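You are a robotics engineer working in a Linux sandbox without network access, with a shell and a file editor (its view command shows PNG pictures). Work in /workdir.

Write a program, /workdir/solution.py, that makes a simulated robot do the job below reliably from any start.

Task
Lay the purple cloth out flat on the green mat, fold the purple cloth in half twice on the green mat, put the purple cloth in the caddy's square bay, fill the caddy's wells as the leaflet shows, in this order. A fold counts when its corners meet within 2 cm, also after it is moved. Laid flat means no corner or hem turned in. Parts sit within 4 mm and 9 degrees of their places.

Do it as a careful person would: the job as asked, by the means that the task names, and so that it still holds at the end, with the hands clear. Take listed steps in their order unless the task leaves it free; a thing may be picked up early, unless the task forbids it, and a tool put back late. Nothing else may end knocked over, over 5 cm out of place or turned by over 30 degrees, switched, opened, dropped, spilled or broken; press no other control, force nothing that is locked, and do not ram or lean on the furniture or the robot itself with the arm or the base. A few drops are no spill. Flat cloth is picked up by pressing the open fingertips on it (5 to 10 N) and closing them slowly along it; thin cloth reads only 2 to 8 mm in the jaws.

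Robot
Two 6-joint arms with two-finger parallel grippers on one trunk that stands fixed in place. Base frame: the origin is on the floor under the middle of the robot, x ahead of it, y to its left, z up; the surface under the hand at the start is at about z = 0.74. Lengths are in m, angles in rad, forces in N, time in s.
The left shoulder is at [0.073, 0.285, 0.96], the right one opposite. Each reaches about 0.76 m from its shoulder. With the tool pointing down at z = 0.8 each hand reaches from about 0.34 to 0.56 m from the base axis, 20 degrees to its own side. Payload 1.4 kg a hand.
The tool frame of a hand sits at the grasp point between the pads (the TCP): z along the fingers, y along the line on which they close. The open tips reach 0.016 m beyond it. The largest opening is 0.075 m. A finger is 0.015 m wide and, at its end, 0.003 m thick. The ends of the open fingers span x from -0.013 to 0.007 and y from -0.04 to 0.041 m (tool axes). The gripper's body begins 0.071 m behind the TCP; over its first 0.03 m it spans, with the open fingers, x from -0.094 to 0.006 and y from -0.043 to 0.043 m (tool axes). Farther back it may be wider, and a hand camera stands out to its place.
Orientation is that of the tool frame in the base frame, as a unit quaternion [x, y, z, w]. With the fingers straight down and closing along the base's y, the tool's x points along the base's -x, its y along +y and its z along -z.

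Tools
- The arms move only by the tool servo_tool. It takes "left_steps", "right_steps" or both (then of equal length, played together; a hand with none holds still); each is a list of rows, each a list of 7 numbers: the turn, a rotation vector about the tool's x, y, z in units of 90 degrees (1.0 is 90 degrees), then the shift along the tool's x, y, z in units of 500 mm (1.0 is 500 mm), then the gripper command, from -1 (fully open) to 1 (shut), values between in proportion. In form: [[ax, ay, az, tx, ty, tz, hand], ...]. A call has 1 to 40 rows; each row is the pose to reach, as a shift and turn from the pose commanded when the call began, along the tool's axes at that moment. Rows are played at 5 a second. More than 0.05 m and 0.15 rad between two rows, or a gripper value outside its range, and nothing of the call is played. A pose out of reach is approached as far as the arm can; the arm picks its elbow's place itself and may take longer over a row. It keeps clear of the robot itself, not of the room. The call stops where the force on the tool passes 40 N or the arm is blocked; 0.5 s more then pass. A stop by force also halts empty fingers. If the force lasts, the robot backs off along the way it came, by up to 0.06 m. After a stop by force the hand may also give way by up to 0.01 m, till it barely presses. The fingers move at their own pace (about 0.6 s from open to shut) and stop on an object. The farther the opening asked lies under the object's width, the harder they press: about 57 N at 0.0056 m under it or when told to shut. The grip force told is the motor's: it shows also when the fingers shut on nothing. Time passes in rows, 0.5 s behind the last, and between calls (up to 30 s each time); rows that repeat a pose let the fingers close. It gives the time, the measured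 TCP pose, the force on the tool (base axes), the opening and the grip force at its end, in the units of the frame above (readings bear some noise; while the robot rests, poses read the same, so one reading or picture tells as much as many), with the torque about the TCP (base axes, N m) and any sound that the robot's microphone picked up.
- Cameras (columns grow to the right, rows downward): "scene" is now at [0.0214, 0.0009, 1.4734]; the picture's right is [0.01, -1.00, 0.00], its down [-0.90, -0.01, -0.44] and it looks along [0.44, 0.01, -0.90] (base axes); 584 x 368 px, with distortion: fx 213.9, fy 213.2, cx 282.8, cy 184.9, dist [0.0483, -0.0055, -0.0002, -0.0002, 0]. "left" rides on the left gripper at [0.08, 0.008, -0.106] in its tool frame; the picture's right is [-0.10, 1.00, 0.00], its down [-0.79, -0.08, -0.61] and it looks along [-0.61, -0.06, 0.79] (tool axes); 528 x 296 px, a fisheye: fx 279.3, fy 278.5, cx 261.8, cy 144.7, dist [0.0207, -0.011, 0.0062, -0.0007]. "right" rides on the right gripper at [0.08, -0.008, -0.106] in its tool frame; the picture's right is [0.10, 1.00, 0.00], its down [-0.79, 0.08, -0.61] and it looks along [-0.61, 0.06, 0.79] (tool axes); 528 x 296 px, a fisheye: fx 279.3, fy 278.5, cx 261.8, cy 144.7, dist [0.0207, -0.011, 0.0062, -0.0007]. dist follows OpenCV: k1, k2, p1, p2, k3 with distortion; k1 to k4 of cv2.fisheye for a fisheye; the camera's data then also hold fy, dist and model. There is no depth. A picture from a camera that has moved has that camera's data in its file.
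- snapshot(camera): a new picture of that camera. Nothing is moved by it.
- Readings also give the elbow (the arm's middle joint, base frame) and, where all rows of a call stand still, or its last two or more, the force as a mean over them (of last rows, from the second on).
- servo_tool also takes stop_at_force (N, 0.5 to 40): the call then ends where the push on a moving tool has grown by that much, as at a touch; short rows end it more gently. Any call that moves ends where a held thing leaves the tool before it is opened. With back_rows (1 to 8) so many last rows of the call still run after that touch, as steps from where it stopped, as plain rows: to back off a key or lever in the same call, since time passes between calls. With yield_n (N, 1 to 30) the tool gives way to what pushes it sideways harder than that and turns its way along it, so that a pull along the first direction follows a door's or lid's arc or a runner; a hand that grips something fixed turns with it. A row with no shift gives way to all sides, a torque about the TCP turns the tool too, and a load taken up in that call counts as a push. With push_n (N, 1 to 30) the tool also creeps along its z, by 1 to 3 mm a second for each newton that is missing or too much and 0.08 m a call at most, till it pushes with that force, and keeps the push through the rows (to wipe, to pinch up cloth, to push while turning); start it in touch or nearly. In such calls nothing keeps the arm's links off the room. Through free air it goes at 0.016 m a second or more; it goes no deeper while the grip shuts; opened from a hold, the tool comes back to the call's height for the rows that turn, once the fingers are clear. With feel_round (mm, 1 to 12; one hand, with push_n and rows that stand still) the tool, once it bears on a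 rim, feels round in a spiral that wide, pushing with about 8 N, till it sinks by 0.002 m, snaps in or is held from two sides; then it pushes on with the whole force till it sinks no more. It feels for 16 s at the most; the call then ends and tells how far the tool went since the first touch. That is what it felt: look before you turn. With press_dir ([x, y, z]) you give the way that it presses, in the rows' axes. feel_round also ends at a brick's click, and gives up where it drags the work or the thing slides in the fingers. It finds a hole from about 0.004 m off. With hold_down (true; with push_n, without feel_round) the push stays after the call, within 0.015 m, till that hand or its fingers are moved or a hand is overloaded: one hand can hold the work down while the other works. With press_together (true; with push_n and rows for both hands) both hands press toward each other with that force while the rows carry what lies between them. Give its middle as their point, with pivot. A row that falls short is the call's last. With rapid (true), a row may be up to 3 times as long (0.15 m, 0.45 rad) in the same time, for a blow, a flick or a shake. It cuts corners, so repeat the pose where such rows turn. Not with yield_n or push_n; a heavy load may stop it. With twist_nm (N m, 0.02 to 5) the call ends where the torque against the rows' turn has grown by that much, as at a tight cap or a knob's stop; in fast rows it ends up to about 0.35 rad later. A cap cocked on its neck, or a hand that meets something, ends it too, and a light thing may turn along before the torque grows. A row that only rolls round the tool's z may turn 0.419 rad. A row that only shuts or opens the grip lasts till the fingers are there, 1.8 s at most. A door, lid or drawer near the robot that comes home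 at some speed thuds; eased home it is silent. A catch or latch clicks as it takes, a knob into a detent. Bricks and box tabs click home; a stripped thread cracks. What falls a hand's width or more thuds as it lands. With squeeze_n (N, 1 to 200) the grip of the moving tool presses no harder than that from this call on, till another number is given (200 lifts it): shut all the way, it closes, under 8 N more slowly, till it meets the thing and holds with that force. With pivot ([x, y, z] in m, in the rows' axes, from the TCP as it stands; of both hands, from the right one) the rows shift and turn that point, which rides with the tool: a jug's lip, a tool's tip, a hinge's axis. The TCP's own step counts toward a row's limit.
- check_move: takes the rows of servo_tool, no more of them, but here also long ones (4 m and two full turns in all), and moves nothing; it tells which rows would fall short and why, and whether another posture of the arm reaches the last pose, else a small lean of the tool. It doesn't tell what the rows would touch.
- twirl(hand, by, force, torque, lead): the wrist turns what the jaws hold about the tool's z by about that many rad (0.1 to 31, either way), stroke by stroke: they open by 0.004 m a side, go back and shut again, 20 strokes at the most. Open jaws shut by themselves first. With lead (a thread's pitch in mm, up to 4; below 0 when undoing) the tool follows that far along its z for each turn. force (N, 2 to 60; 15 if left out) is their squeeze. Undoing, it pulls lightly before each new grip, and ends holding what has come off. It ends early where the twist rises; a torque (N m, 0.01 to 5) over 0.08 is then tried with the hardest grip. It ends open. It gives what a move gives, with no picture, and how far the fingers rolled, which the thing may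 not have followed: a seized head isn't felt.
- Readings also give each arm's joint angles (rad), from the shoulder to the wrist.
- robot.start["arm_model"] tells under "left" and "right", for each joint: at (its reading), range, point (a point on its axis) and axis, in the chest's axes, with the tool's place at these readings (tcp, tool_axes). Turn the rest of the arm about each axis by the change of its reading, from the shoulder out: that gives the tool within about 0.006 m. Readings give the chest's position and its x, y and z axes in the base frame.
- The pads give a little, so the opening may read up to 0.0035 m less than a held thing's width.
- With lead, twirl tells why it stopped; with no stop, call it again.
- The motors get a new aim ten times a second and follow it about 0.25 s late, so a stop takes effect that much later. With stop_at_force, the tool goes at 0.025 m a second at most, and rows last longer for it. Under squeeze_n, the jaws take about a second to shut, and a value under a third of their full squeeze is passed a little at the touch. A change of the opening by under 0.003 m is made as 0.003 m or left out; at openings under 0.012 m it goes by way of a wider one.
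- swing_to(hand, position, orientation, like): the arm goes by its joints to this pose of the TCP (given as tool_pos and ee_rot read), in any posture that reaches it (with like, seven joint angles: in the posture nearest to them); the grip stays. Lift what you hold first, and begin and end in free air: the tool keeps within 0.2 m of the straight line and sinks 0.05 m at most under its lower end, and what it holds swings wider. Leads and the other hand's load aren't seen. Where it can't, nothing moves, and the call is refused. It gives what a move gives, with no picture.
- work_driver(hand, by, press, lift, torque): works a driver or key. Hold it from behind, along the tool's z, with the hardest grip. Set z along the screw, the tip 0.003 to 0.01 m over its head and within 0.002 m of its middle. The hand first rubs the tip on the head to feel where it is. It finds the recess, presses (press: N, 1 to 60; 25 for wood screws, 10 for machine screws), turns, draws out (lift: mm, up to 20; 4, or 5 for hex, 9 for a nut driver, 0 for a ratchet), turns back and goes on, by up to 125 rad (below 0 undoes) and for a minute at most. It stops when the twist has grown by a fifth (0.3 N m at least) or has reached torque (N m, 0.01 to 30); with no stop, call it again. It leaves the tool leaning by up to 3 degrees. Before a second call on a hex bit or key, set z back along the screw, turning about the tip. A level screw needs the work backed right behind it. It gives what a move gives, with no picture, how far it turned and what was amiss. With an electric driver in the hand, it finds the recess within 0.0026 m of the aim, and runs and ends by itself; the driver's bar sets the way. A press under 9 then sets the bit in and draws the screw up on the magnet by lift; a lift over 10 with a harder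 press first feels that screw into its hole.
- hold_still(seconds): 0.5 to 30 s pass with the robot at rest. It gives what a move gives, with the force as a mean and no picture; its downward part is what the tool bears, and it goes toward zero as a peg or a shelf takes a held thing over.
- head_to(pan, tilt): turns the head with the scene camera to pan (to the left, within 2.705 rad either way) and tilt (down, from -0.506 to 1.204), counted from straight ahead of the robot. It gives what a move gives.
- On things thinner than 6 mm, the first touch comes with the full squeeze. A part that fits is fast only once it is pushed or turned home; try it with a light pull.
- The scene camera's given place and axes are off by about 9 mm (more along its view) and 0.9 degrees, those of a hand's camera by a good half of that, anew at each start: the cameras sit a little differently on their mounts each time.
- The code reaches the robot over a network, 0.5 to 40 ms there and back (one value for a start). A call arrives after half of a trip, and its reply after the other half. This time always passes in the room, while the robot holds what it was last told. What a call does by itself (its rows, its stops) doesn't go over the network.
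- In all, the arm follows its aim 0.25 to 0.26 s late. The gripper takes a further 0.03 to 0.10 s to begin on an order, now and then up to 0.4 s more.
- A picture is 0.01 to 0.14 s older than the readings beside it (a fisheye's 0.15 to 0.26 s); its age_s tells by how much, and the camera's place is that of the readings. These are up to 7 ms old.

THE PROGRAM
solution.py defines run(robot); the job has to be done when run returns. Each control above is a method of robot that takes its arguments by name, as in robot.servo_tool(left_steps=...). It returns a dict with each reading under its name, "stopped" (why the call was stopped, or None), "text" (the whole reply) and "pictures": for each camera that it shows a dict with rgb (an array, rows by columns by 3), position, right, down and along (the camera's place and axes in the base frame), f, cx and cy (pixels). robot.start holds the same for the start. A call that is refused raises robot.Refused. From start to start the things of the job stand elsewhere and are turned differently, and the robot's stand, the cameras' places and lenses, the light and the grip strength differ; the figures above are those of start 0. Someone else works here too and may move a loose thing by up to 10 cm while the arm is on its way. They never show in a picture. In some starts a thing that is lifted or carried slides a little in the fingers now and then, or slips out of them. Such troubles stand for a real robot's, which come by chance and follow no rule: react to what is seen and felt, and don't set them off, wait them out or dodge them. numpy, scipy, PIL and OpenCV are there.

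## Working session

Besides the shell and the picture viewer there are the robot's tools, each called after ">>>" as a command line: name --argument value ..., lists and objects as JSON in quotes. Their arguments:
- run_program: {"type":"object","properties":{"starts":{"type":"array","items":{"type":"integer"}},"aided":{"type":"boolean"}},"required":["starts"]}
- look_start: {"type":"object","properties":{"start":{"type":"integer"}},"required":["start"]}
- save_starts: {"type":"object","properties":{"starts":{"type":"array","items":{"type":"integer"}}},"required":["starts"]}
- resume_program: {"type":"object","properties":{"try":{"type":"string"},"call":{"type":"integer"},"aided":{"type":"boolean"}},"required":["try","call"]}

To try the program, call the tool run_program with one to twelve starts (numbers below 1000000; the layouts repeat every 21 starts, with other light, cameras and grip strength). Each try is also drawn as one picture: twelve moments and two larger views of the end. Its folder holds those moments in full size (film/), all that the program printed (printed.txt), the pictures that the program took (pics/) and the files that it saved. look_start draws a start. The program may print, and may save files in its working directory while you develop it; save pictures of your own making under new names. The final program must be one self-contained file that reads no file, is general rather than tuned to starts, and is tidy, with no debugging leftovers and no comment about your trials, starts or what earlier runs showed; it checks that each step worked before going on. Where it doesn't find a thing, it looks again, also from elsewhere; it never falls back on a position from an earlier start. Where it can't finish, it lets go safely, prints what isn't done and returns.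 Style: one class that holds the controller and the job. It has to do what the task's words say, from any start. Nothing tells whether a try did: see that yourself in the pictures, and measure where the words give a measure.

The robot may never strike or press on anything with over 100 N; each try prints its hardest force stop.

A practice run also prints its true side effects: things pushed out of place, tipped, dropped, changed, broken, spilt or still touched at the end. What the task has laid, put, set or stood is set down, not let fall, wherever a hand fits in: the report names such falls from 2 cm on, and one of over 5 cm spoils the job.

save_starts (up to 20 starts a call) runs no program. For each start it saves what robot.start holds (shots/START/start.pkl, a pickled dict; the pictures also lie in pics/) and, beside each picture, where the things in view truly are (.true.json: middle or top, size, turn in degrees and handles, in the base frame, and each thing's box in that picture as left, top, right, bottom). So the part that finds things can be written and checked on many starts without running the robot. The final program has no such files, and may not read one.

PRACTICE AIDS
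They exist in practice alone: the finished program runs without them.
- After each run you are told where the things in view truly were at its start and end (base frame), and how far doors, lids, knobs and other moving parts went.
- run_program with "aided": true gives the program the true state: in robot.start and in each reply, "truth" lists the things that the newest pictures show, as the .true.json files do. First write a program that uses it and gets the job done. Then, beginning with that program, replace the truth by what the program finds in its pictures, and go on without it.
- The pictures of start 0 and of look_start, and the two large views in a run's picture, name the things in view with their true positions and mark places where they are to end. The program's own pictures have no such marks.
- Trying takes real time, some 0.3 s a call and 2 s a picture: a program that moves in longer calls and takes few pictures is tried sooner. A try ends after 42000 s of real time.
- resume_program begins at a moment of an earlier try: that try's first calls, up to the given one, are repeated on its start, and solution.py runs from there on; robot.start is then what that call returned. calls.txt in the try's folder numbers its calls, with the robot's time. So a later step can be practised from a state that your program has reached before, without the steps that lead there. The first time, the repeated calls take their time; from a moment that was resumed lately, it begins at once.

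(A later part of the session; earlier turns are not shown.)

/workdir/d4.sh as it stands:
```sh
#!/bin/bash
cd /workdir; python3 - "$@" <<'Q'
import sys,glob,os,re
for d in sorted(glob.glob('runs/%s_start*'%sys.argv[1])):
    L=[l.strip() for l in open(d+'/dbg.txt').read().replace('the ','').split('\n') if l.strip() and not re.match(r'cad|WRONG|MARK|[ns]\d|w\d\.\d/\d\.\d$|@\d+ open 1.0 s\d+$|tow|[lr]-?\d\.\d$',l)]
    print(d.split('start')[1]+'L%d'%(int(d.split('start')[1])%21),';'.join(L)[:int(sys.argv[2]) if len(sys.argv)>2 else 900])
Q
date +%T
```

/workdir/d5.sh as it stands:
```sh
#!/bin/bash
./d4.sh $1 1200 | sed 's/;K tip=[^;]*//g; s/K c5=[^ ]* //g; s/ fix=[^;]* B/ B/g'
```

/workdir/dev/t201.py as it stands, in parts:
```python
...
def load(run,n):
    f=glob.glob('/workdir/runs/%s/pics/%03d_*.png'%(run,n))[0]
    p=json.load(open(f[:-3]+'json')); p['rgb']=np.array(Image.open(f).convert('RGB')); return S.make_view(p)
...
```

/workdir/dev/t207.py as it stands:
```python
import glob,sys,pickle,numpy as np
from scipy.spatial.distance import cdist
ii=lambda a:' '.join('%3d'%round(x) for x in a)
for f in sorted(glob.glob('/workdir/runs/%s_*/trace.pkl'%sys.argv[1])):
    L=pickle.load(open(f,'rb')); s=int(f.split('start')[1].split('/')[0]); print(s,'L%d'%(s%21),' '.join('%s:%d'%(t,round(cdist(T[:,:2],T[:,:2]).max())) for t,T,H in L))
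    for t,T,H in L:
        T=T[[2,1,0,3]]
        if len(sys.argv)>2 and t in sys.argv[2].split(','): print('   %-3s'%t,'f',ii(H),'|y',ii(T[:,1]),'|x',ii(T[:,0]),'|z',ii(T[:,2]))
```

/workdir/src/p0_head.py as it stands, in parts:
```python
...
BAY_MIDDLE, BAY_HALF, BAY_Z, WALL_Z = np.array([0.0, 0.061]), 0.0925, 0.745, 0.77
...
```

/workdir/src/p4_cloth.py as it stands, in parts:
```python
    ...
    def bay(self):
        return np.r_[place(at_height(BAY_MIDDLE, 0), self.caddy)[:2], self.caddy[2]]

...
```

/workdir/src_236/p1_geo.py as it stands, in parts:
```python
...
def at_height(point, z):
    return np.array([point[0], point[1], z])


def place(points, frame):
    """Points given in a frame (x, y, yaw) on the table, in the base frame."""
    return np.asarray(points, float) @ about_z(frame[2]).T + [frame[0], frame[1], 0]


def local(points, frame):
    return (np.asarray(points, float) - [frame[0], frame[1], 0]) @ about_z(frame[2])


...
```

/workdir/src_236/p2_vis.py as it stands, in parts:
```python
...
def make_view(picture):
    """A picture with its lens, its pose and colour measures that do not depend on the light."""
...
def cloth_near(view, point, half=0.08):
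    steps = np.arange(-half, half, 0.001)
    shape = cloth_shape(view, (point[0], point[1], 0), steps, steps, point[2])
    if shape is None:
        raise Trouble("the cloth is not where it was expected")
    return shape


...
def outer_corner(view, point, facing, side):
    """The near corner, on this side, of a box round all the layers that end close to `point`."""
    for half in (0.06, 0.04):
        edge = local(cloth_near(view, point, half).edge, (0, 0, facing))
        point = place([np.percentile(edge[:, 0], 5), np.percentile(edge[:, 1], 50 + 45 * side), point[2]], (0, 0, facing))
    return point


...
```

>>> run_program --starts '[776,777,778,779,780,781,782,783,784,785,786,787]' --aided true

```text
start 776: the program ran to its end; ended at 330 s after 213 calls; force stops 0; side effects: none; picture: runs/239_start776/film.png
truly, at the start (base frame, m): purple cloth middle [0.516, -0.191, 0.749], its own corners [[0.617, -0.229, 0.762], [0.333, -0.183, 0.766], [0.389, -0.181, 0.748], [0.674, -0.124, 0.743]], 43% lying open; green mat top [0.511, 0.104, 0.741], turned -79.0 degrees; caddy's square bay top [0.631, -0.36, 0.745], turned -79.0 degrees; wax tin middle [0.493, -0.434, 0.76], turned -71.0 degrees; chrome paste tin middle [0.487, -0.528, 0.76], turned -114.0 degrees; alloy polish bottle middle [0.471, -0.35, 0.782], turned 72.0 degrees; touch-up paint bottle middle [0.429, -0.458, 0.77], turned 133.0 degrees; visor spray bottle middle [0.402, -0.535, 0.785], turned 51.0 degrees; saddle soap bottle middle [0.359, -0.311, 0.78], turned 93.0 degrees; spoke brush middle [0.479, -0.604, 0.777], turned 114.0 degrees
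truly, at the end (base frame, m):

start 777: the program ran to its end; ended at 332 s after 220 calls; force stops 0; side effects: none; picture: runs/239_start777/film.png
truly, at the start (base frame, m): purple cloth middle [0.394, -0.103, 0.749], its own corners [[0.497, -0.137, 0.762], [0.211, -0.103, 0.766], [0.267, -0.099, 0.748], [0.549, -0.03, 0.743]], 43% lying open; green mat top [0.376, 0.191, 0.741], turned -77.0 degrees; caddy's square bay top [0.517, -0.268, 0.745], turned -77.0 degrees; wax tin middle [0.316, -0.39, 0.76], turned 96.0 degrees; chrome paste tin middle [0.383, -0.455, 0.76], turned -109.0 degrees; alloy polish bottle middle [0.378, -0.337, 0.782], turned -143.0 degrees; touch-up paint bottle middle [0.245, -0.412, 0.77], turned -130.0 degrees; visor spray bottle middle [0.303, -0.475, 0.785], turned 6.0 degrees; saddle soap bottle middle [0.279, -0.329, 0.78], turned 141.0 degrees; spoke brush middle [0.241, -0.201, 0.777], turned -31.0 degrees
truly, at the end (base frame, m):

start 778: the program ran to its end; ended at 301 s after 197 calls; force stops 0; side effects: none; picture: runs/239_start778/film.png
truly, at the start (base frame, m): purple cloth middle [0.424, -0.208, 0.749], its own corners [[0.522, -0.254, 0.762], [0.242, -0.185, 0.766], [0.299, -0.187, 0.748], [0.587, -0.154, 0.743]], 43% lying open; green mat top [0.443, 0.086, 0.741], turned -84.0 degrees; caddy's square bay top [0.526, -0.386, 0.745], turned -84.0 degrees; wax tin middle [0.265, -0.42, 0.76], turned 27.0 degrees; chrome paste tin middle [0.364, -0.424, 0.76], turned 151.0 degrees; alloy polish bottle middle [0.278, -0.541, 0.782], turned 158.0 degrees; touch-up paint bottle middle [0.348, -0.5, 0.77], turned -160.0 degrees; visor spray bottle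 middle [0.312, -0.651, 0.785], turned 32.0 degrees; saddle soap bottle middle [0.374, -0.335, 0.78], turned 28.0 degrees; spoke brush middle [0.405, -0.608, 0.777], turned 71.0 degrees
truly, at the end (base frame, m):

start 779: the program ran to its end; ended at 345 s after 224 calls; force stops 0; side effects: none; picture: runs/239_start779/film.png
truly, at the start (base frame, m): purple cloth middle [0.501, 0.01, 0.749], its own corners [[0.594, -0.045, 0.762], [0.322, 0.05, 0.766], [0.378, 0.042, 0.748], [0.668, 0.048, 0.743]], 43% lying open; green mat top [0.548, 0.301, 0.741], turned -89.0 degrees; caddy's square bay top [0.585, -0.177, 0.745], turned -89.0 degrees; wax tin middle [0.412, -0.128, 0.76], turned -57.0 degrees; chrome paste tin middle [0.372, -0.392, 0.76], turned -126.0 degrees; alloy polish bottle middle [0.427, -0.319, 0.782], turned -61.0 degrees; touch-up paint bottle middle [0.361, -0.295, 0.77], turned 110.0 degrees; visor spray bottle middle [0.364, -0.221, 0.785], turned -42.0 degrees; saddle soap bottle middle [0.31, -0.083, 0.78], turned 64.0 degrees; spoke brush middle [0.422, -0.212, 0.777], turned 42.0 degrees
truly, at the end (base frame, m):

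start 780: the program ran to its end; ended at 339 s after 221 calls; force stops 0; side effects: none; picture: runs/239_start780/film.png
truly, at the start (base frame, m): purple cloth middle [0.547, 0.027, 0.749], its own corners [[0.631, -0.041, 0.762], [0.375, 0.091, 0.766], [0.43, 0.075, 0.748], [0.718, 0.041, 0.743]], 43% lying open; green mat top [0.633, 0.309, 0.741], turned -97.0 degrees; caddy's square bay top [0.605, -0.17, 0.745], turned -97.0 degrees; wax tin middle [0.457, -0.186, 0.76], turned -97.0 degrees; chrome paste tin middle [0.376, -0.358, 0.76], turned -109.0 degrees; alloy polish bottle middle [0.419, -0.284, 0.782], turned -168.0 degrees; touch-up paint bottle middle [0.451, -0.083, 0.77], turned -45.0 degrees; visor spray bottle middle [0.367, -0.117, 0.785], turned 2.0 degrees; saddle soap bottle middle [0.354, -0.186, 0.78], turned 33.0 degrees; spoke brush middle [0.329, -0.271, 0.777], turned 82.0 degrees; caddy middle [0.598, -0.231, 0.755], turned -97.0 degrees
truly, at the end (base frame, m):

start 781: the program ran to its end; ended at 351 s after 230 calls; force stops 0; side effects: none; picture: runs/239_start781/film.png
truly, at the start (base frame, m): purple cloth middle [0.485, 0.067, 0.749], its own corners [[0.561, -0.01, 0.762], [0.322, 0.151, 0.766], [0.375, 0.129, 0.748], [0.656, 0.061, 0.743]], 43% lying open; green mat top [0.604, 0.336, 0.741], turned -104.0 degrees; caddy's square bay top [0.519, -0.136, 0.745], turned -104.0 degrees; wax tin middle [0.35, -0.135, 0.76], turned 37.0 degrees; chrome paste tin middle [0.296, -0.302, 0.76], turned -45.0 degrees; alloy polish bottle middle [0.336, -0.237, 0.782], turned -118.0 degrees; touch-up paint bottle middle [0.283, -0.121, 0.77], turned 80.0 degrees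; visor spray bottle middle [0.225, -0.309, 0.785], turned 80.0 degrees; saddle soap bottle middle [0.289, -0.025, 0.78], turned -131.0 degrees; spoke brush middle [0.202, -0.25, 0.777], turned 137.0 degrees; caddy middle [0.504, -0.195, 0.755], turned -104.0 degrees; polishing kit leaflet middle [0.752, -0.222, 0.873], turned -105.0 degrees
truly, at the end (base frame, m):

start 782: the program ran to its end; ended at 353 s after 227 calls; force stops 0; side effects: none; picture: runs/239_start782/film.png
truly, at the start (base frame, m): purple cloth middle [0.496, 0.03, 0.749], its own corners [[0.598, -0.005, 0.762], [0.313, 0.033, 0.766], [0.369, 0.037, 0.748], [0.652, 0.101, 0.743]], 43% lying open; green mat top [0.483, 0.324, 0.741], turned -77.0 degrees; caddy's square bay top [0.617, -0.136, 0.745], turned -77.0 degrees; wax tin middle [0.435, -0.325, 0.76], turned 78.0 degrees; chrome paste tin middle [0.519, -0.397, 0.76], turned 119.0 degrees; alloy polish bottle middle [0.332, -0.085, 0.782], turned -128.0 degrees; touch-up paint bottle middle [0.457, -0.171, 0.77], turned 120.0 degrees; visor spray bottle middle [0.402, -0.161, 0.785], turned -155.0 degrees; saddle soap bottle middle [0.453, -0.089, 0.78], turned -150.0 degrees; spoke brush middle [0.43, -0.229, 0.777], turned -91.0 degrees
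truly, at the end (base frame, m):

start 783: the program ran to its end; ended at 331 s after 211 calls; force stops 0; side effects: none; picture: runs/239_start783/film.png
truly, at the start (base frame, m): purple cloth middle [0.402, -0.211, 0.749], its own corners [[0.491, -0.272, 0.762], [0.225, -0.161, 0.766], [0.281, -0.172, 0.748], [0.571, -0.183, 0.743]], 43% lying open; green mat top [0.465, 0.076, 0.741], turned -92.0 degrees; caddy's square bay top [0.475, -0.403, 0.745], turned -92.0 degrees; wax tin middle [0.285, -0.437, 0.76], turned 117.0 degrees; chrome paste tin middle [0.298, -0.593, 0.76], turned 167.0 degrees; alloy polish bottle middle [0.216, -0.639, 0.782], turned -40.0 degrees; touch-up paint bottle middle [0.237, -0.309, 0.77], turned 69.0 degrees; visor spray bottle middle [0.25, -0.529, 0.785], turned 114.0 degrees; saddle soap bottle middle [0.312, -0.524, 0.78], turned -96.0 degrees; spoke brush middle [0.217, -0.38, 0.777], turned -76.0 degrees; caddy middle [0.473, -0.464, 0.755], turned -92.0 degrees
truly, at the end (base frame, m):

start 784: the program ran to its end; ended at 366 s after 242 calls; force stops 0; side effects: none; picture: runs/239_start784/film.png
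truly, at the start (base frame, m): purple cloth middle [0.459, 0.081, 0.749], its own corners [[0.562, 0.047, 0.762], [0.276, 0.081, 0.766], [0.332, 0.086, 0.748], [0.614, 0.154, 0.743]], 43% lying open; green mat top [0.442, 0.375, 0.741], turned -77.0 degrees; caddy's square bay top [0.582, -0.084, 0.745], turned -77.0 degrees; wax tin middle [0.43, -0.119, 0.76], turned -78.0 degrees; chrome paste tin middle [0.496, -0.331, 0.76], turned -81.0 degrees; alloy polish bottle middle [0.392, -0.057, 0.782], turned 8.0 degrees; touch-up paint bottle middle [0.318, -0.111, 0.77], turned 51.0 degrees; visor spray bottle middle [0.422, -0.281, 0.785], turned -30.0 degrees; saddle soap bottle middle [0.37, -0.153, 0.78], turned 107.0 degrees; spoke brush middle [0.39, -0.361, 0.777], turned -106.0 degrees; caddy middle [0.596, -0.143, 0.755], turned -77.0 degrees
truly, at the end (base frame, m):

start 785: the program ran to its end; ended at 411 s after 248 calls; force stops 0; side effects: none; picture: runs/239_start785/film.png
truly, at the start (base frame, m): purple cloth middle [0.429, 0.107, 0.749], its own corners [[0.517, 0.046, 0.762], [0.253, 0.159, 0.766], [0.308, 0.148, 0.748], [0.598, 0.133, 0.743]], 43% lying open; green mat top [0.495, 0.394, 0.741], turned -93.0 degrees; caddy's square bay top [0.5, -0.085, 0.745], turned -93.0 degrees; wax tin middle [0.306, -0.125, 0.76], turned 164.0 degrees; chrome paste tin middle [0.352, -0.001, 0.76], turned 111.0 degrees; alloy polish bottle middle [0.244, -0.031, 0.782], turned 36.0 degrees; touch-up paint bottle middle [0.243, -0.194, 0.77], turned -21.0 degrees; visor spray bottle middle [0.348, -0.193, 0.785], turned 21.0 degrees; saddle soap bottle middle [0.261, -0.256, 0.78], turned -136.0 degrees; spoke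 brush middle [0.338, -0.313, 0.777], turned -81.0 degrees; caddy middle [0.496, -0.146, 0.755], turned -93.0 degrees
truly, at the end (base frame, m):

start 786: the program ran to its end; ended at 362 s after 235 calls; force stops 0; side effects: none; picture: runs/239_start786/film.png
truly, at the start (base frame, m): purple cloth middle [0.444, 0.077, 0.749], its own corners [[0.552, 0.077, 0.762], [0.27, 0.02, 0.766], [0.322, 0.042, 0.748], [0.568, 0.195, 0.743]], 43% lying open; green mat top [0.335, 0.351, 0.741], turned -58.0 degrees; caddy's square bay top [0.612, -0.041, 0.745], turned -58.0 degrees; wax tin middle [0.456, -0.142, 0.76], turned 160.0 degrees; chrome paste tin middle [0.543, -0.28, 0.76], turned -63.0 degrees; alloy polish bottle middle [0.486, -0.214, 0.782], turned 154.0 degrees; touch-up paint bottle middle [0.546, -0.206, 0.77], turned -146.0 degrees; visor spray bottle middle [0.487, -0.337, 0.785], turned -43.0 degrees; saddle soap bottle middle [0.374, -0.101, 0.78], turned -163.0 degrees; spoke brush middle [0.415, -0.217, 0.777], turned 168.0 degrees
truly, at the end (base frame, m):

start 787: the program ran to its end; ended at 347 s after 219 calls; force stops 0; side effects: none; picture: runs/239_start787/film.png
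truly, at the start (base frame, m): purple cloth middle [0.482, 0.069, 0.749], its own corners [[0.571, 0.008, 0.762], [0.306, 0.12, 0.766], [0.362, 0.109, 0.748], [0.652, 0.096, 0.743]], 43% lying open; green mat top [0.548, 0.356, 0.741], turned -93.0 degrees; caddy's square bay top [0.554, -0.123, 0.745], turned -93.0 degrees; wax tin middle [0.314, -0.125, 0.76], turned -27.0 degrees; chrome paste tin middle [0.35, -0.248, 0.76], turned -39.0 degrees; alloy polish bottle middle [0.312, -0.05, 0.782], turned 32.0 degrees; touch-up paint bottle middle [0.354, -0.328, 0.77], turned 153.0 degrees; visor spray bottle middle [0.404, -0.327, 0.785], turned -62.0 degrees; saddle soap bottle middle [0.417, -0.05, 0.78], turned 150.0 degrees; spoke brush middle [0.394, -0.154, 0.777], turned 117.0 degrees; caddy middle [0.551, -0.184, 0.755], turned -93.0 degrees; polishing kit leaflet middle [0.779, -0.16, 0.873], turned -96.0 degrees
truly, at the end (base frame, m):
```

```bash
cd /workdir && python3 dev/t207.py 239 m,me,b,b2,be; ./d5.sh 239 | grep -o "^[0-9]*L[0-9]*\|out([^;]*\|GAP[0-9]*\|NOPAT[^;]*\|EXC[^;]*" | tr '\n' ' '
```

```text
776 L20 m:14 m2:14 me:7 b:11 b2:11 be:8
   m   f   6 -47 128 |y -10   0  -3   0 |x   0  -1   9   9 |z   3  12  16  21
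   me  f  18   0  53 |y -12  -8 -10 -10 |x   0   0   7   6 |z   3  11  16  21
   b   f -34 -40 134 |y  -7  -5  -1  -7 |x   1   1  10  12 |z   3  13  16  21
   b2  f  17  14   1 |y  -7  -5  -1  -7 |x   1   1  10  12 |z   3  13  16  21
   be  f  15   2  49 |y -13 -11  -9 -13 |x   0   1   7   8 |z   3  10  15  21
777 L0 m:16 m2:16 me:12 b:16 b2:16 be:15
   m   f   5 -46 137 |y -16  -2 -10  -6 |x   6   0   2  10 |z   3  13  16  22
   me  f  19   2  53 |y -18 -13 -19 -17 |x   5   3  -3   9 |z   3  14  17  22
   b   f   1 -54 125 |y -17  -2 -13 -11 |x  13   9   1  14 |z   3  14  14  20
   b2  f  18  15   4 |y -17  -2 -13 -11 |x  13   9   1  14 |z   3  14  14  20
   be  f  16   0  51 |y -17  -8 -17 -15 |x  13   8  -2  12 |z   3  13  14  21
778 L1 m:17 m2:17 me:9
   m   f  11 -44 144 |y  -8   1   0 -10 |x  -1  -1   8  12 |z   4  10  15  22
   me  f  18   0  53 |y -10  -4  -6 -14 |x   0   4   7   4 |z   3   9  15  21
779 L2 m:18 m2:18 me:15 b:9 b2:9 be:5
   m   f -16 -34 142 |y  -9   1  -3  -1 |x   3   1  19  12 |z   3  16  16  24
   me  f  18   3  52 |y -12  -9 -12 -13 |x   2   0  15   8 |z   3  13  15  21
   b   f -16 -55 130 |y  -7  -3 -10 -10 |x   4   1   6   2 |z   3  11  15  21
   b2  f  14  14   3 |y  -7  -3 -10 -10 |x   4   1   6   2 |z   3  11  15  21
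   be  f  16   1  52 |y -11 -10 -15 -14 |x   5   3   4   2 |z   3  10  15  21
780 L3 m:18 m2:18 me:12 b:13 b2:13 be:7
   m   f -12 -41 137 |y -12   0  -9  -7 |x   3   4  20  11 |z   6  15  16  25
   me  f  16   1  51 |y -13 -11 -16 -16 |x   2   3  14   8 |z   6  14  17  24
   b   f -11 -68 126 |y -21 -12 -23 -25 |x  -4   0   4   3 |z  27  37  38  48
   b2  f  14  14   3 |y -21 -12 -23 -25 |x  -4   0   4   3 |z  27  37  38  48
   be  f  16   3  53 |y -24 -20 -27 -27 |x  -2  -2   0   0 |z  25  37  39  47
781 L4 m:20 m2:20 me:20 b:16 b2:16 be:16
   m   f  -5 -40 134 |y -12   1  -6  -4 |x   3   0   0  20 |z   3  10  15  15
   me  f  17  -1  52 |y -13 -10 -16 -13 |x   2  -1  -7  13 |z   3  11  14  17
   b   f  20 -41 132 |y  -8  -1 -11  -4 |x   6   5  -3  10 |z   3  13  27  19
   b2  f  14  14   1 |y  -8  -1 -11  -4 |x   6   5  -3  10 |z   3  13  27  19
   be  f  16   1  52 |y -10  -8 -16 -11 |x   7   4  -4  11 |z   3  13  28  20
782 L5 m:15 m2:15 me:11
   m   f -13 -41 135 |y  -8  -2   2  -6 |x   5   1  14  16 |z   3  12  14  20
   me  f  18   1  54 |y -12  -7 -10 -15 |x   5   0  11   8 |z   3  10  15  21
783 L6 m:17 m2:17 me:14
   m   f  13 -33 137 |y  -7   1  -1  -8 |x   1  -2  13  13 |z   3  11  15  21
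   me  f  18   1  54 |y  -9  -5  -8 -12 |x   1  -2  11  10 |z   3  11  15  21
784 L7 m:19 m2:18 me:16 b:15 b2:15 be:11
   m   f   4 -35 138 |y  -7  -4   2 -12 |x   4   0  17  12 |z   3  16  16  22
   me  f  19   1  54 |y -10  -9  -9 -18 |x   2  -3  13   6 |z   3  14  16  23
   b   f -15 -44 122 |y   0  -4  -1 -14 |x   7   3  13  11 |z   3  13  16  21
   b2  f  16  13   3 |y   0  -4  -1 -14 |x   7   3  13  11 |z   3  13  16  21
   be  f  16   1  53 |y  -6  -7  -7 -16 |x   7   2   9   9 |z   3  12  17  22
785 L8 m:18 m2:18 me:15 b:26 b2:26 be:21
   m   f  32 -36 127 |y  -4   0   1 -10 |x  11  -1  12  15 |z   3  14  17  22
   me  f  17   0  53 |y -10  -8 -10 -16 |x  12   0  10  13 |z   3  12  17  22
   b   f  18 -49 134 |y   0  -1  -4 -22 |x  12   0  -1   0 |z   3  11  16  21
   b2  f  14  14   3 |y   0  -1  -4 -22 |x  12   0  -1   0 |z   3  11  16  21
   be  f  17  -1  52 |y  -6  -7  -9 -22 |x  14   5   1   0 |z   3  11  16  21
786 L9 m:16 m2:16 me:14 b:12 b2:12 be:12
   m   f  -4 -38 131 |y  -7   1  -4  -4 |x   1  14   8  17 |z   3  12  15  25
   me  f  16   1  53 |y -11  -4  -6  -7 |x   1  13   5  13 |z   3  11  15  25
   b   f -36 -47 125 |y  -8  -3  -7 -14 |x   2  12   2   9 |z   3  12  15  23
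   b2  f  17  11   3 |y  -8  -3  -7 -14 |x   2  12   2   9 |z   3  12  15  23
   be  f  16   2  54 |y -11  -9 -12 -16 |x   1  11  -1   7 |z   3  11  15  23
787 L10 m:25 m2:25 me:18 b:14 b2:14 be:12
   m   f   8 -37 142 |y -12  -2  -6  -3 |x   1  -1  13  24 |z   3  13  15  22
   me  f  18   0  52 |y -13  -9 -12 -13 |x   2  -1   8  16 |z   3  12  16  22
   b   f  -2 -53 127 |y -12  -2 -16 -15 |x   5   2   1   7 |z   3  14  15  21
   b2  f  17  14   3 |y -12  -2 -16 -15 |x   5   2   1   7 |z   3  14  15  21
   be  f  18   2  56 |y -15 -10 -20 -18 |x   5   4  -2   4 |z   3  14  16  22
776L20 out(-84 66) GAP8 777L0 out(-79 70) GAP15 778L1 out(-62 81) GAP14 779L2 out(-88 59) GAP5 780L3 out(-87 62) GAP7 781L4 out(-90 64) GAP16 782L5 out(-76 81) GAP17 783L6 out(-92 85) GAP23 784L7 out(-75 77) GAP11 785L8 out(-81 69) GAP21 786L9 out(-85 78) GAP12 787L10 out(-80 74) GAP12 
```

```bash
cd /workdir && cat > dev/t211.py <<'Q'
import sys,glob,cv2,numpy as np
# the last right-hand picture taken for the open corner of each try
ims=[]
for d in sorted(glob.glob('/workdir/runs/%s_*'%sys.argv[1])):
    F=sorted(glob.glob(d+'/pics/*_scene.png')); f=F[-2]; i=cv2.imread(f)
    h=cv2.cvtColor(i,cv2.COLOR_BGR2HSV); m=(h[...,0]>120)&(h[...,0]<150)&(h[...,1]>70)&(h[...,2]>50)
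    n_,l,s,c=cv2.connectedComponentsWithStats(m.astype(np.uint8)); k=1+np.argmax(s[1:,4]); x,y=c[k].astype(int)
    i=cv2.resize(i[y-40:y+40,x-45:x+55],(400,320),interpolation=cv2.INTER_CUBIC)
    i=np.clip(i*1.35,0,255).astype(np.uint8); cv2.putText(i,d.split('start')[1],(2,14),0,.5,(0,255,255)); ims.append(i)
c=4; ims+= [np.zeros_like(ims[0])]*(-len(ims)%c)
cv2.imwrite('/workdir/view/a.png',np.vstack([np.hstack(ims[k:k+c]) for k in range(0,len(ims),c)]))
Q
python3 dev/t211.py 239; ./d5.sh 239; cat dev/ca.py dev/e60.py
```

```text
776L20 hem(50 -12 43);@110 A0/14 B-1/9;w7.0;sur=6.3 B1 C-9;@163 A7/2 B0/4 D6/2 M7;w8.6;@186 A8/6 B-1/2 D10/1 M11;out(-84 66);@208 A7/4 B0/3 D8/0 M9;C(-84 53) 0.779 GAP8
777L0 @78 open 0.97 s276;hem(56 14 -21);@108 A-2/21 B-8/13;w6.7;sur=13.4 B-2 C-15;@169 A-8/-1 B-3/5 D3/1 M11;w8.4;@194 A-11/4 B-3/15 D1/6 M15;out(-79 70);@215 A-14/0 B-5/9 D0/2 M14;C(-66 54) 0.781 GAP15
778L1 @79 open 0.99 s284;hem(49 -4 22);@110 A0/18 B0/10;w7.8;sur=9.1 B-1 C-9;@161 A6/5 B3/6 D4/-3 M9;w9.0;@186 A10/10 B5/4 D11/-3 M14;out(-62 81);@192 A10/10 B5/4 D11/-3 M14;C(-57 73) 0.781 GAP14
779L2 !55  r:meet other ar;hem(56 -10 52);@109 A3/13 B-2/9;w7.1;sur=6.6 B0 C-9;@170 A13/2 B-2/2 D6/0 M15;w8.7;@197 A2/-3 B-3/4 D-2/-3 M9;out(-88 59);@219 A-1/-4 B-2/1 D-3/-3 M5;C(-80 48) 0.782 GAP5
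780L3 @76 open 0.99 s283;hem(65 -19 66);@107 A3/16 B1/11;w7.2;sur=8.5 B2 C-10;@168 A12/-1 B1/2 D6/-2 M12;w8.7;@196 A8/-1 B4/10 D7/-3 M13;out(-87 62);@216 A2/-3 B0/4 D2/-3 M7;C(-88 38) 0.792 GAP7
781L4 hem(64 -13 100);@113 A-11/18 B-3/12;w6.7;sur=8.7 B0 C-12;@174 A-8/-4 B-3/3 D11/3 M20;w9.9;@204 A-9/-4 B-1/6 D5/4 M16;out(-90 64);@225 A-11/-6 B-3/2 D4/-1 M16;C(-79 54) 0.776 GAP16
782L5 !55  r:meet other ar;w7.4/18.9;a corner of cloth was missed or bunched up;@99 open 0.99 s289;hem(59 -7 57);@131 A-1/12 B-7/6;w7.7;sur=3.9 B0 C-5;@192 A6/3 B-5/4 D3/-3 M11;w8.1;@216 A12/13 B-2/6 D10/-1 M18;out(-76 81);@222 A12/13 B-2/6 D10/-1 M18;C(-70 69) 0.778 GAP17
783L6 hem(53 -8 22);@105 A0/16 B-2/11;w6.6;sur=7.1 B-2 C-10;@159 A10/2 B-3/4 D9/-2 M13;w10.5;w7.4;@200 A9/22 B-5/13 D14/8 M24;out(-92 85);@206 A9/22 B-5/13 D14/8 M24;C(-82 62) 0.777 GAP23
784L7 w2.7;!94  l:arm can't tak;!96  l:arm can't tak;@99 open 0.98 s282;hem(47 2 7);@131 A2/8 B-6/6;w8.4;sur=2.4 B-2 C-4;@192 A10/2 B-5/1 D4/-7 M15;w8.6;@216 A6/-2 B-4/-5 D4/-15 M16;out(-75 77);@237 A2/-1 B-5/-1 D2/-10 M11;C(-68 70) 0.784 GAP11
785L8 @77 open 0.97 s287;a corner of cloth was missed or bunched up;@103 open 0.97 s279;hem(57 8 -28);@136 A0/11 B-12/5;w4.9;sur=5.0 B-1 C-4;@197 A-2/0 B-12/0 D1/-6 M14;w8.2;@221 A-12/-4 B-12/-1 D-11/-22 M25;out(-81 69);@243 A-13/-3 B-9/-1 D-13/-16 M21;C(-67 63) 0.781 GAP21
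786L9 w3.7;@98 open 0.94 s270 NOTFLAT;hem(65 -6 91);@129 A1/13 B6/9;w6.8;sur=4.3 B3 C-6;@188 A4/4 B13/6 D12/3 M14;w8.5;@209 A1/1 B11/6 D7/-5 M13;out(-85 78);@230 A-2/-1 B9/2 D5/-4 M11;C(-84 67) 0.778 GAP12
787L10 hem(68 -13 79);@110 A-2/18 B-3/10;w5.1;sur=9.9 B-2 C-12;@172 A5/3 B-4/4 D14/3 M18;w9.0;@193 A-4/-4 B-4/10 D2/-3 M14;out(-80 74);@214 A-7/-5 B-1/5 D-1/-3 M12;C(-75 59) 0.779 GAP12
21:17:06
def TT(j): return mine(j,j.robot.truth['purple cloth']['own_corners'])
def gaps(j,tag=''):
    P=np.round(local(TT(j),j.mat)*1e3).astype(int)[:,:2]; f=lambda v:'%d/%d'%tuple(v)
    D(tag+('A%s B%s'%(f(P[0]-P[3]),f(P[1]-P[2])) if j.folds==1 else 'A%s B%s D%s M%d'%(f(P[0]-P[2]),f(P[1]-P[2]),f(P[3]-P[2]),round(cdist(P,P).max()))))
def _sc(j,s):
    keep(j,s.view,'Xc%d'%j.folds); n=j.robot.n; pickle.dump(state(j),open(f'state_{n}.pkl','wb')); z=cloth_box(s,j.mat[2])[1]; c=j.robot.truth['purple cloth']; T=TT(j)
    if c['lies_open']>.6: D('@%d'%n,'open',c['lies_open'],'s%.0f'%(1e3*np.linalg.norm(T-np.roll(T,1,0),axis=1).min())+('' if j.lies_flat(s) else ' NOTFLAT'))
    elif j.folds: gaps(j,'@%d '%n+('' if j.looks_folded(s) else 'ODD%s%.2f '%(ii(z),s.area/z.prod())))
hook('survey_cloth',after=_sc)

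def begin(j):
    j.park(); j.find_mat(); true_mat(j); TC(j)
    for h in SIDE: j.calibrate(h); j.park(h)
    j.survey_table(); j.sheet=j.best_place([.15,.15],j.sheet_strains)
def bayshot(j):
    h='right'; j.rise(h); j.swing({h:j.viewpoint(h,place([.02,.061,.76],j.caddy),.3)},{h:FULL_OPENING}); keep(j,j.look(h),'XBay')
    D('C'+ii(local(TT(j)[2],j.caddy)[:2]-BAY_MIDDLE),'top',j.robot.truth['purple cloth']['top_z'])
def _t0(j,*a): j.snapshot('left'); j.T0=TT(j)
def _t1(j,r,h,raised,end,shift):
    T=TT(j); a=local(j.T0,end); b=local(T,r); D('tow%.0f'%(1e3*np.linalg.norm(shift))+ii(local(at_height(r,0),end)[:2])+'%.0fdeg'%np.degrees(r[2]-end[2]))
hook('tow_strip',before=_t0,after=_t1)
hook('plan_towing',after=lambda j,r,h,*a: setattr(j,'pt',h[0]+'%.1f'%r[0][1][2,0]))
hook('stow',after=lambda j,r,*a: D(j.pt))
_g=Packer.grip
def g2(j,o,*a,**k):
    r=_g(j,o,*a,**k); n=traceback.extract_stack()[-2].name
    if n in('scoop_corner','nip_corner') and 0 in o.values(): D(n[0]+'%.1f'%(1e3*j.width(list(o)[0])))
    return r
Packer.grip=g2
hook('bite',after=lambda j,r,g,*a,**k: D('w'+'/'.join('%.1f'%(1e3*j.width(h)) for h in g)))
def experiment(j):
    if j.reply['t']>1:
        V=nextv(); globals().update(V.get('G',{})); back(j,*V['at']); j.folds=V.get('folds',j.folds); lf=j.lay_flat; j.lay_flat=lambda: (setattr(j,'lay_flat',lf),j.survey_cloth())[1]
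    else: begin(j)
    j.pack_cloth(); D("C"+ii(local(TT(j)[2],j.caddy)[:2]-BAY_MIDDLE),j.robot.truth["purple cloth"]["top_z"])
    if FULL: D('PARTS'); mark(j,'parts'); j.fill_wells(); j.survey_cloth()
```

View /workdir/view/a.png

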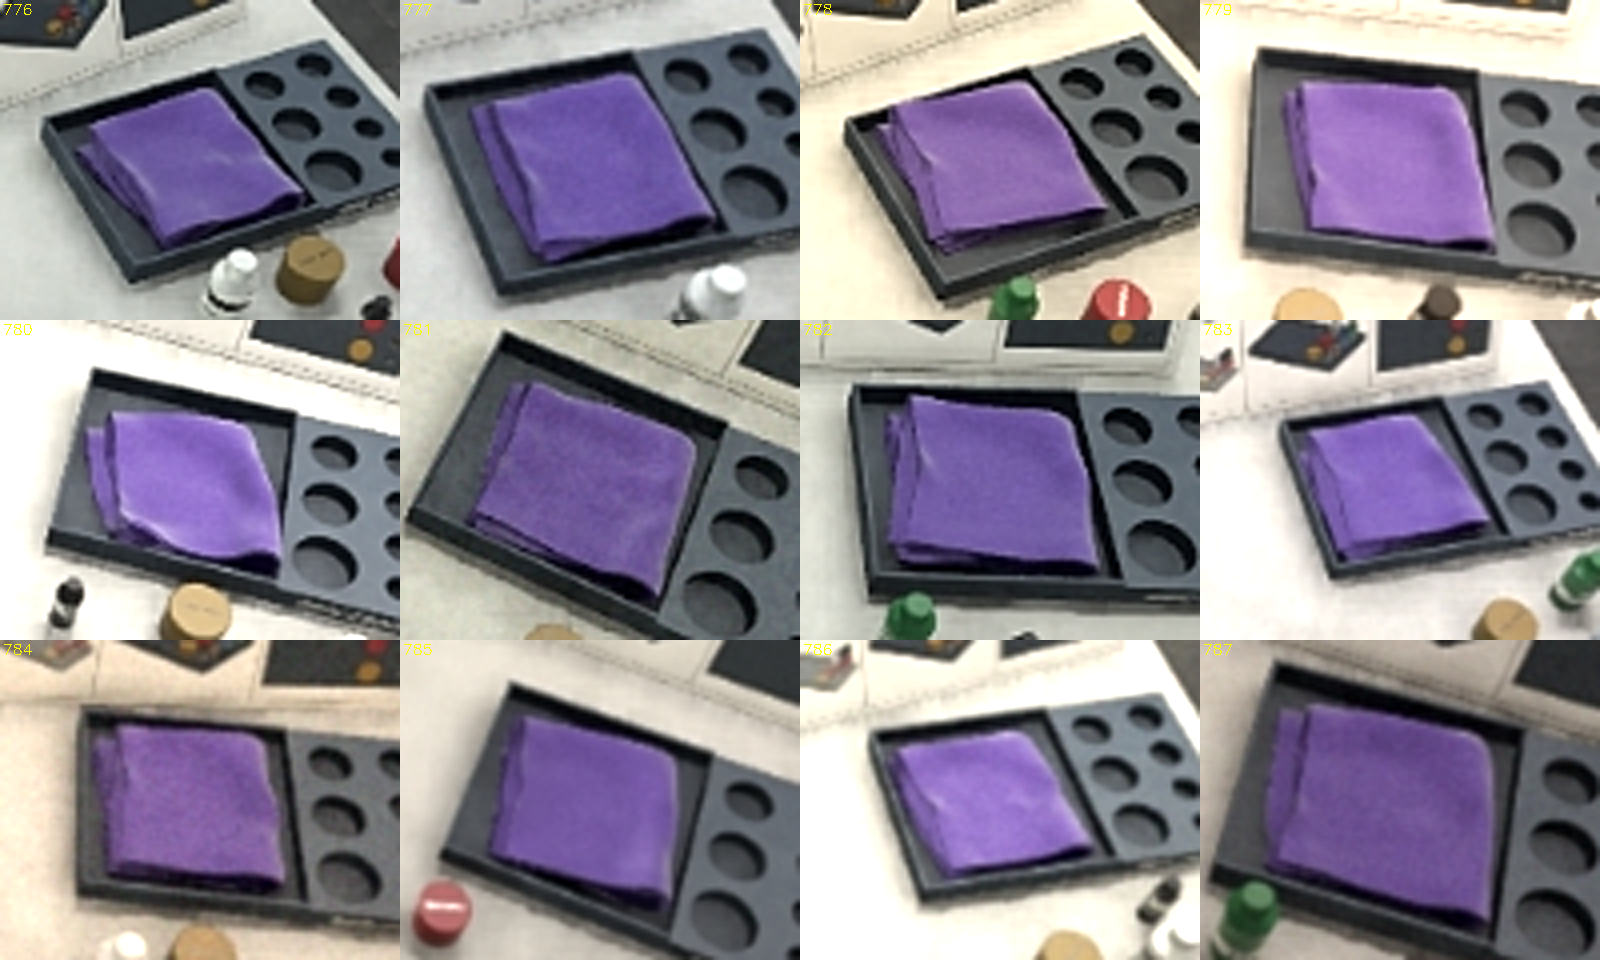

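```bash
cd /workdir && grep -n "^def " src/p2_vis.py; python3 - <<'Q'
import re
s=open('/workdir/src/p2_vis.py').read()
for n in ('make_view','cloth_shape','cloth_near','cloth_box','outer_corner','edge_near','corner_near','corner_at'):
    print(re.search(r'^def %s\(.*?(?=\n\n\n)'%n,s,re.S|re.M).group(0))
Q
```

```text
3:def half_level(core, strength):
11:def make_view(picture):
33:def project(view, points, pose=None):
50:def rays(view, pixels):
59:def on_plane(view, pixels, z):
64:def sample(image, pixels, outside=0):
72:def grid(frame, xs, ys, z):
77:def image_normals(view, points, directions, pose=None):
84:def find_edges(view, pixels, normals, reach, kind):
120:def match_edges(view, edges, reach, pose=None):
131:def mat_edges(frame):
136:def caddy_edges(frame, eye, seated=()):
161:def finger_edges(opening):
170:def hand_mask(view, mount, opening):
181:def fit_edges(view, pose_for, edges_for, spread, reaches, blur=0.4, start=0.0):
202:def search_edges(view, pose_for, edges_for, spread, reaches, rings):
209:def cloth_shape(view, frame, xs, ys, z):
238:def hem_shadow(view, a, b):
251:def cloth_near(view, point, half=0.08):
259:def corner_near(view, point, outward, within=0.035):
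269:def outer_corner(view, point, facing, side):
277:def edge_near(view, point, inward):
283:def corner_at(corner, z):
289:def cloth_box(shape, yaw):
302:def caddy_guess(view, mat):
319:def part_radius(part, share):
323:def edge_field(view, blur):
331:def part_misfit(view, part, feet, axis):
369:def part_guesses(views, part, spots, headings):
381:def part_mask(view, part, pose):
391:def part_edges(part, eye):
407:def fit_part(view, part, pose, spread, reach=0.005):
def make_view(picture):
    """A picture with its lens, its pose and colour measures that do not depend on the light."""
    image = cv2.GaussianBlur(picture["rgb"].astype(np.float32), (0, 0), 0.8)
    logs, value = np.log(image + 6), image.mean(2)
    red, blue = logs[..., 0] - logs[..., 1], logs[..., 2] - logs[..., 1]
    fisheye, palest = picture["model"] == "fisheye", image.min(2) >= np.percentile(image.min(2), 98.5)
    cast = np.clip([np.median(red[palest]), np.median(blue[palest])], *np.multiply((-1, 1), 0.1 if fisheye else 0.5))
    grey = (np.abs(red - cast[0]) < 0.25) & (np.abs(blue - cast[1]) < 0.3)
    white = grey & (value >= np.percentile(value[grey], 92)) if grey.any() else ~grey
    red, blue = red - np.median(red[white]), blue - np.median(blue[white])
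    colour = image / np.median(image[white], 0)
    axes = Rotation.from_matrix(np.c_[picture["right"], picture["down"], picture["along"]]).as_matrix()
    return SimpleNamespace(
        rgb=picture["rgb"], pose=(np.array(picture["position"], float), axes),
        focal=np.array([picture["f"], picture["fy"]]), centre=np.array([picture["cx"], picture["cy"]]),
        lens=np.array(picture["dist"]), fisheye=fisheye,
        red=red, blue=blue, value=value / np.median(value[white]), colour=colour,
        green=((red < -0.25) & (blue < -0.02) & (blue > red)).astype(np.float32),
        purple=half_level((red > 0.1) & (blue > 0.28) & (blue > red), colour @ np.float32([-0.5, -0.5, 1])),
        hidden=np.zeros(value.shape, np.float32))
def cloth_shape(view, frame, xs, ys, z):
    """The cloth's outline, area and corners within a patch of the table, or None."""
    points, step = grid(frame, xs, ys, z), xs[1] - xs[0]
    pixels = project(view, points)
    hidden = sample(view.hidden, pixels, 1) > 0
    hidden[[0, -1]] = hidden[:, [0, -1]] = True
    mask = ((sample(view.purple, pixels) > 0.5) & ~hidden).astype(np.uint8)
    contours = cv2.findContours(mask, cv2.RETR_EXTERNAL, cv2.CHAIN_APPROX_NONE)[0]
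    contour = max(contours, key=cv2.contourArea, default=None)
    if contour is None or cv2.contourArea(contour) * step ** 2 < 0.0004:
        return None
    mask = cv2.drawContours(np.zeros(mask.shape, np.float32), [contour], -1, 1, -1)
    columns, rows = contour[:, 0].T
    disc = cv2.getStructuringElement(cv2.MORPH_ELLIPSE, (2 * round(0.016 / step) + 1,) * 2).astype(np.float32)
    share = cv2.filter2D(mask, -1, disc / disc.sum())[rows, columns]
    inside = cv2.filter2D(mask[..., None] * points, -1, disc / disc.sum())[rows, columns] / share[:, None]
    free = cv2.distanceTransform((~hidden).astype(np.uint8), cv2.DIST_L2, 3)[rows, columns] * step > 0.008
    edge, corners = points[rows, columns], []
    for i in np.argsort(share):
        near = np.linalg.norm(edge - edge[i], axis=1) < 0.022
        if share[i] > 0.49:
            break
        if free[i] and share[i] <= share[near].min():
            corners.append(Corner(edge[i], unit(at_height(edge[i] - inside[i], 0)), share[i], view.pose[0]))
        free &= ~near
    return SimpleNamespace(edge=edge, corners=corners, area=mask.sum() * step ** 2,
                           middle=points[mask > 0].mean(0), view=view)
def cloth_near(view, point, half=0.08):
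    steps = np.arange(-half, half, 0.001)
    shape = cloth_shape(view, (point[0], point[1], 0), steps, steps, point[2])
    if shape is None:
        raise Trouble("the cloth is not where it was expected")
    return shape
def cloth_box(shape, yaw):
    """The smallest box round the cloth: its frame, its sides, and the cloth's own corners in it.

    The corners come in the order near right, near left, far left, far right.
    """
    turned = np.radians(cv2.minAreaRect(shape.edge[:, :2].astype(np.float32))[2])
    yaw += wrap(turned - yaw, np.pi / 2)
    edge = local(shape.edge, (0, 0, yaw))
    frame = np.r_[place((edge.min(0) + edge.max(0)) / 2, (0, 0, yaw))[:2], yaw]
    corners = shape.edge[(edge[:, :2] @ [[-1, -1, 1, 1], [-1, 1, 1, -1]]).argmax(0)]
    return frame, np.ptp(edge[:, :2], axis=0), corners
def outer_corner(view, point, facing, side):
    """The near corner, on this side, of a box round all the layers that end close to `point`."""
    for half in (0.06, 0.04):
        edge = local(cloth_near(view, point, half).edge, (0, 0, facing))
        point = place([np.percentile(edge[:, 0], 5), np.percentile(edge[:, 1], 50 + 45 * side), point[2]], (0, 0, facing))
    return point
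def edge_near(view, point, inward):
    """Where a line through `point` along the heading `inward` enters the cloth."""
    edge = local(cloth_near(view, point, 0.035).edge, (*point[:2], inward))
    return point + np.percentile(edge[np.argsort(np.abs(edge[:, 1]))[:32], 0], 20) * towards(inward)
def corner_near(view, point, outward, within=0.035):
    """The cloth's corner that points `outward` close to `point`."""
    costs = [(np.linalg.norm(corner.point - point) + 0.3 * corner.share, corner)
             for corner in cloth_near(view, point).corners
             if corner.outward @ outward > 0.6 and np.linalg.norm(corner.point - point) < within]
    if not costs:
        raise Trouble("a corner of the cloth is not where it was expected")
    return min(costs, key=lambda entry: entry[0])[1]
def corner_at(corner, z):
    """The corner moved along its line of sight to another height."""
    ray = corner.point - corner.eye
    return corner._replace(point=corner.eye + ray * (z - corner.eye[2]) / ray[2])
```

```bash
cd /workdir && cat > dev/t212.py <<'Q'
import sys,pickle,glob,re,numpy as np
src=''.join(open(f).read() for f in sorted(glob.glob('/workdir/src/p*.py')))
exec(src)
for d in sorted(glob.glob('runs/23[89]_*')):
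    m=re.search(r'(?:out|pat21)\((\S+) (\S+)\)',open(d+'/dbg.txt').read())
    if not m: continue
    L=[e for e in pickle.load(open(d+'/log.pkl','rb')) if e.get('tag')=='Xc2']
    e=L[-2]; v=make_view(e['pic']); v.pose=e['pose']; bay=np.r_[place(at_height(BAY_MIDDLE,0),e['caddy'])[:2],e['caddy'][2]]
    c=outer_corner(v,place([-.078,.072,.76],bay),bay[2],1)
    E=local(cloth_near(v,at_height(bay,.765),.13).edge,bay)
    print(d,m.groups(),np.round(1e3*local(c,bay)[:2]),'closed edge',np.round(1e3*E[:,1].min()),'x',np.round(1e3*E[:,0].min()),np.round(1e3*E[:,0].max()))
Q
python3 dev/t212.py
```

```text
runs/238_start764 ('-85', '69') [-88.  66.] closed edge -88.0 x -92.0 85.0
runs/238_start766 ('-76', '78') [-77.  77.] closed edge -73.0 x -82.0 88.0
runs/238_start767 ('-80', '84') [-74.  85.] closed edge -70.0 x -100.0 86.0
runs/238_start768 ('-70', '75') [-70.  74.] closed edge -80.0 x -76.0 94.0
runs/238_start769 ('-77', '84') [-82.  84.] closed edge -79.0 x -98.0 84.0
runs/238_start770 ('-84', '71') [-83.  68.] closed edge -91.0 x -93.0 77.0
runs/238_start771 ('-83', '76') [-74.  76.] closed edge -82.0 x -94.0 90.0
runs/238_start772 ('-84', '75') [-82.  76.] closed edge -84.0 x -92.0 87.0
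runs/238_start773 ('-81', '76') [-84.  74.] closed edge -79.0 x -88.0 81.0
runs/238_start774 ('-70', '80') [-73.  78.] closed edge -81.0 x -77.0 90.0
runs/238_start775 ('-84', '84') [-83.  82.] closed edge -75.0 x -95.0 86.0
runs/239_start776 ('-84', '66') [-87.  65.] closed edge -88.0 x -92.0 84.0
runs/239_start777 ('-79', '70') [-80.  73.] closed edge -91.0 x -83.0 78.0
runs/239_start778 ('-62', '81') [-67.  81.] closed edge -87.0 x -72.0 103.0
runs/239_start779 ('-88', '59') [-85.  60.] closed edge -95.0 x -91.0 79.0
runs/239_start780 ('-87', '62') [-86.  65.] closed edge -102.0 x -94.0 72.0
runs/239_start781 ('-90', '64') [-87.  63.] closed edge -88.0 x -91.0 76.0
runs/239_start782 ('-76', '81') [-77.  79.] closed edge -87.0 x -83.0 88.0
runs/239_start783 ('-92', '85') [-90.  86.] closed edge -78.0 x -93.0 84.0
runs/239_start784 ('-75', '77') [-76.  77.] closed edge -80.0 x -97.0 94.0
runs/239_start785 ('-81', '69') [-81.  70.] closed edge -87.0 x -86.0 86.0
runs/239_start786 ('-85', '78') [-83.  80.] closed edge -77.0 x -87.0 80.0
runs/239_start787 ('-80', '74') [-80.  75.] closed edge -84.0 x -85.0 85.0
```

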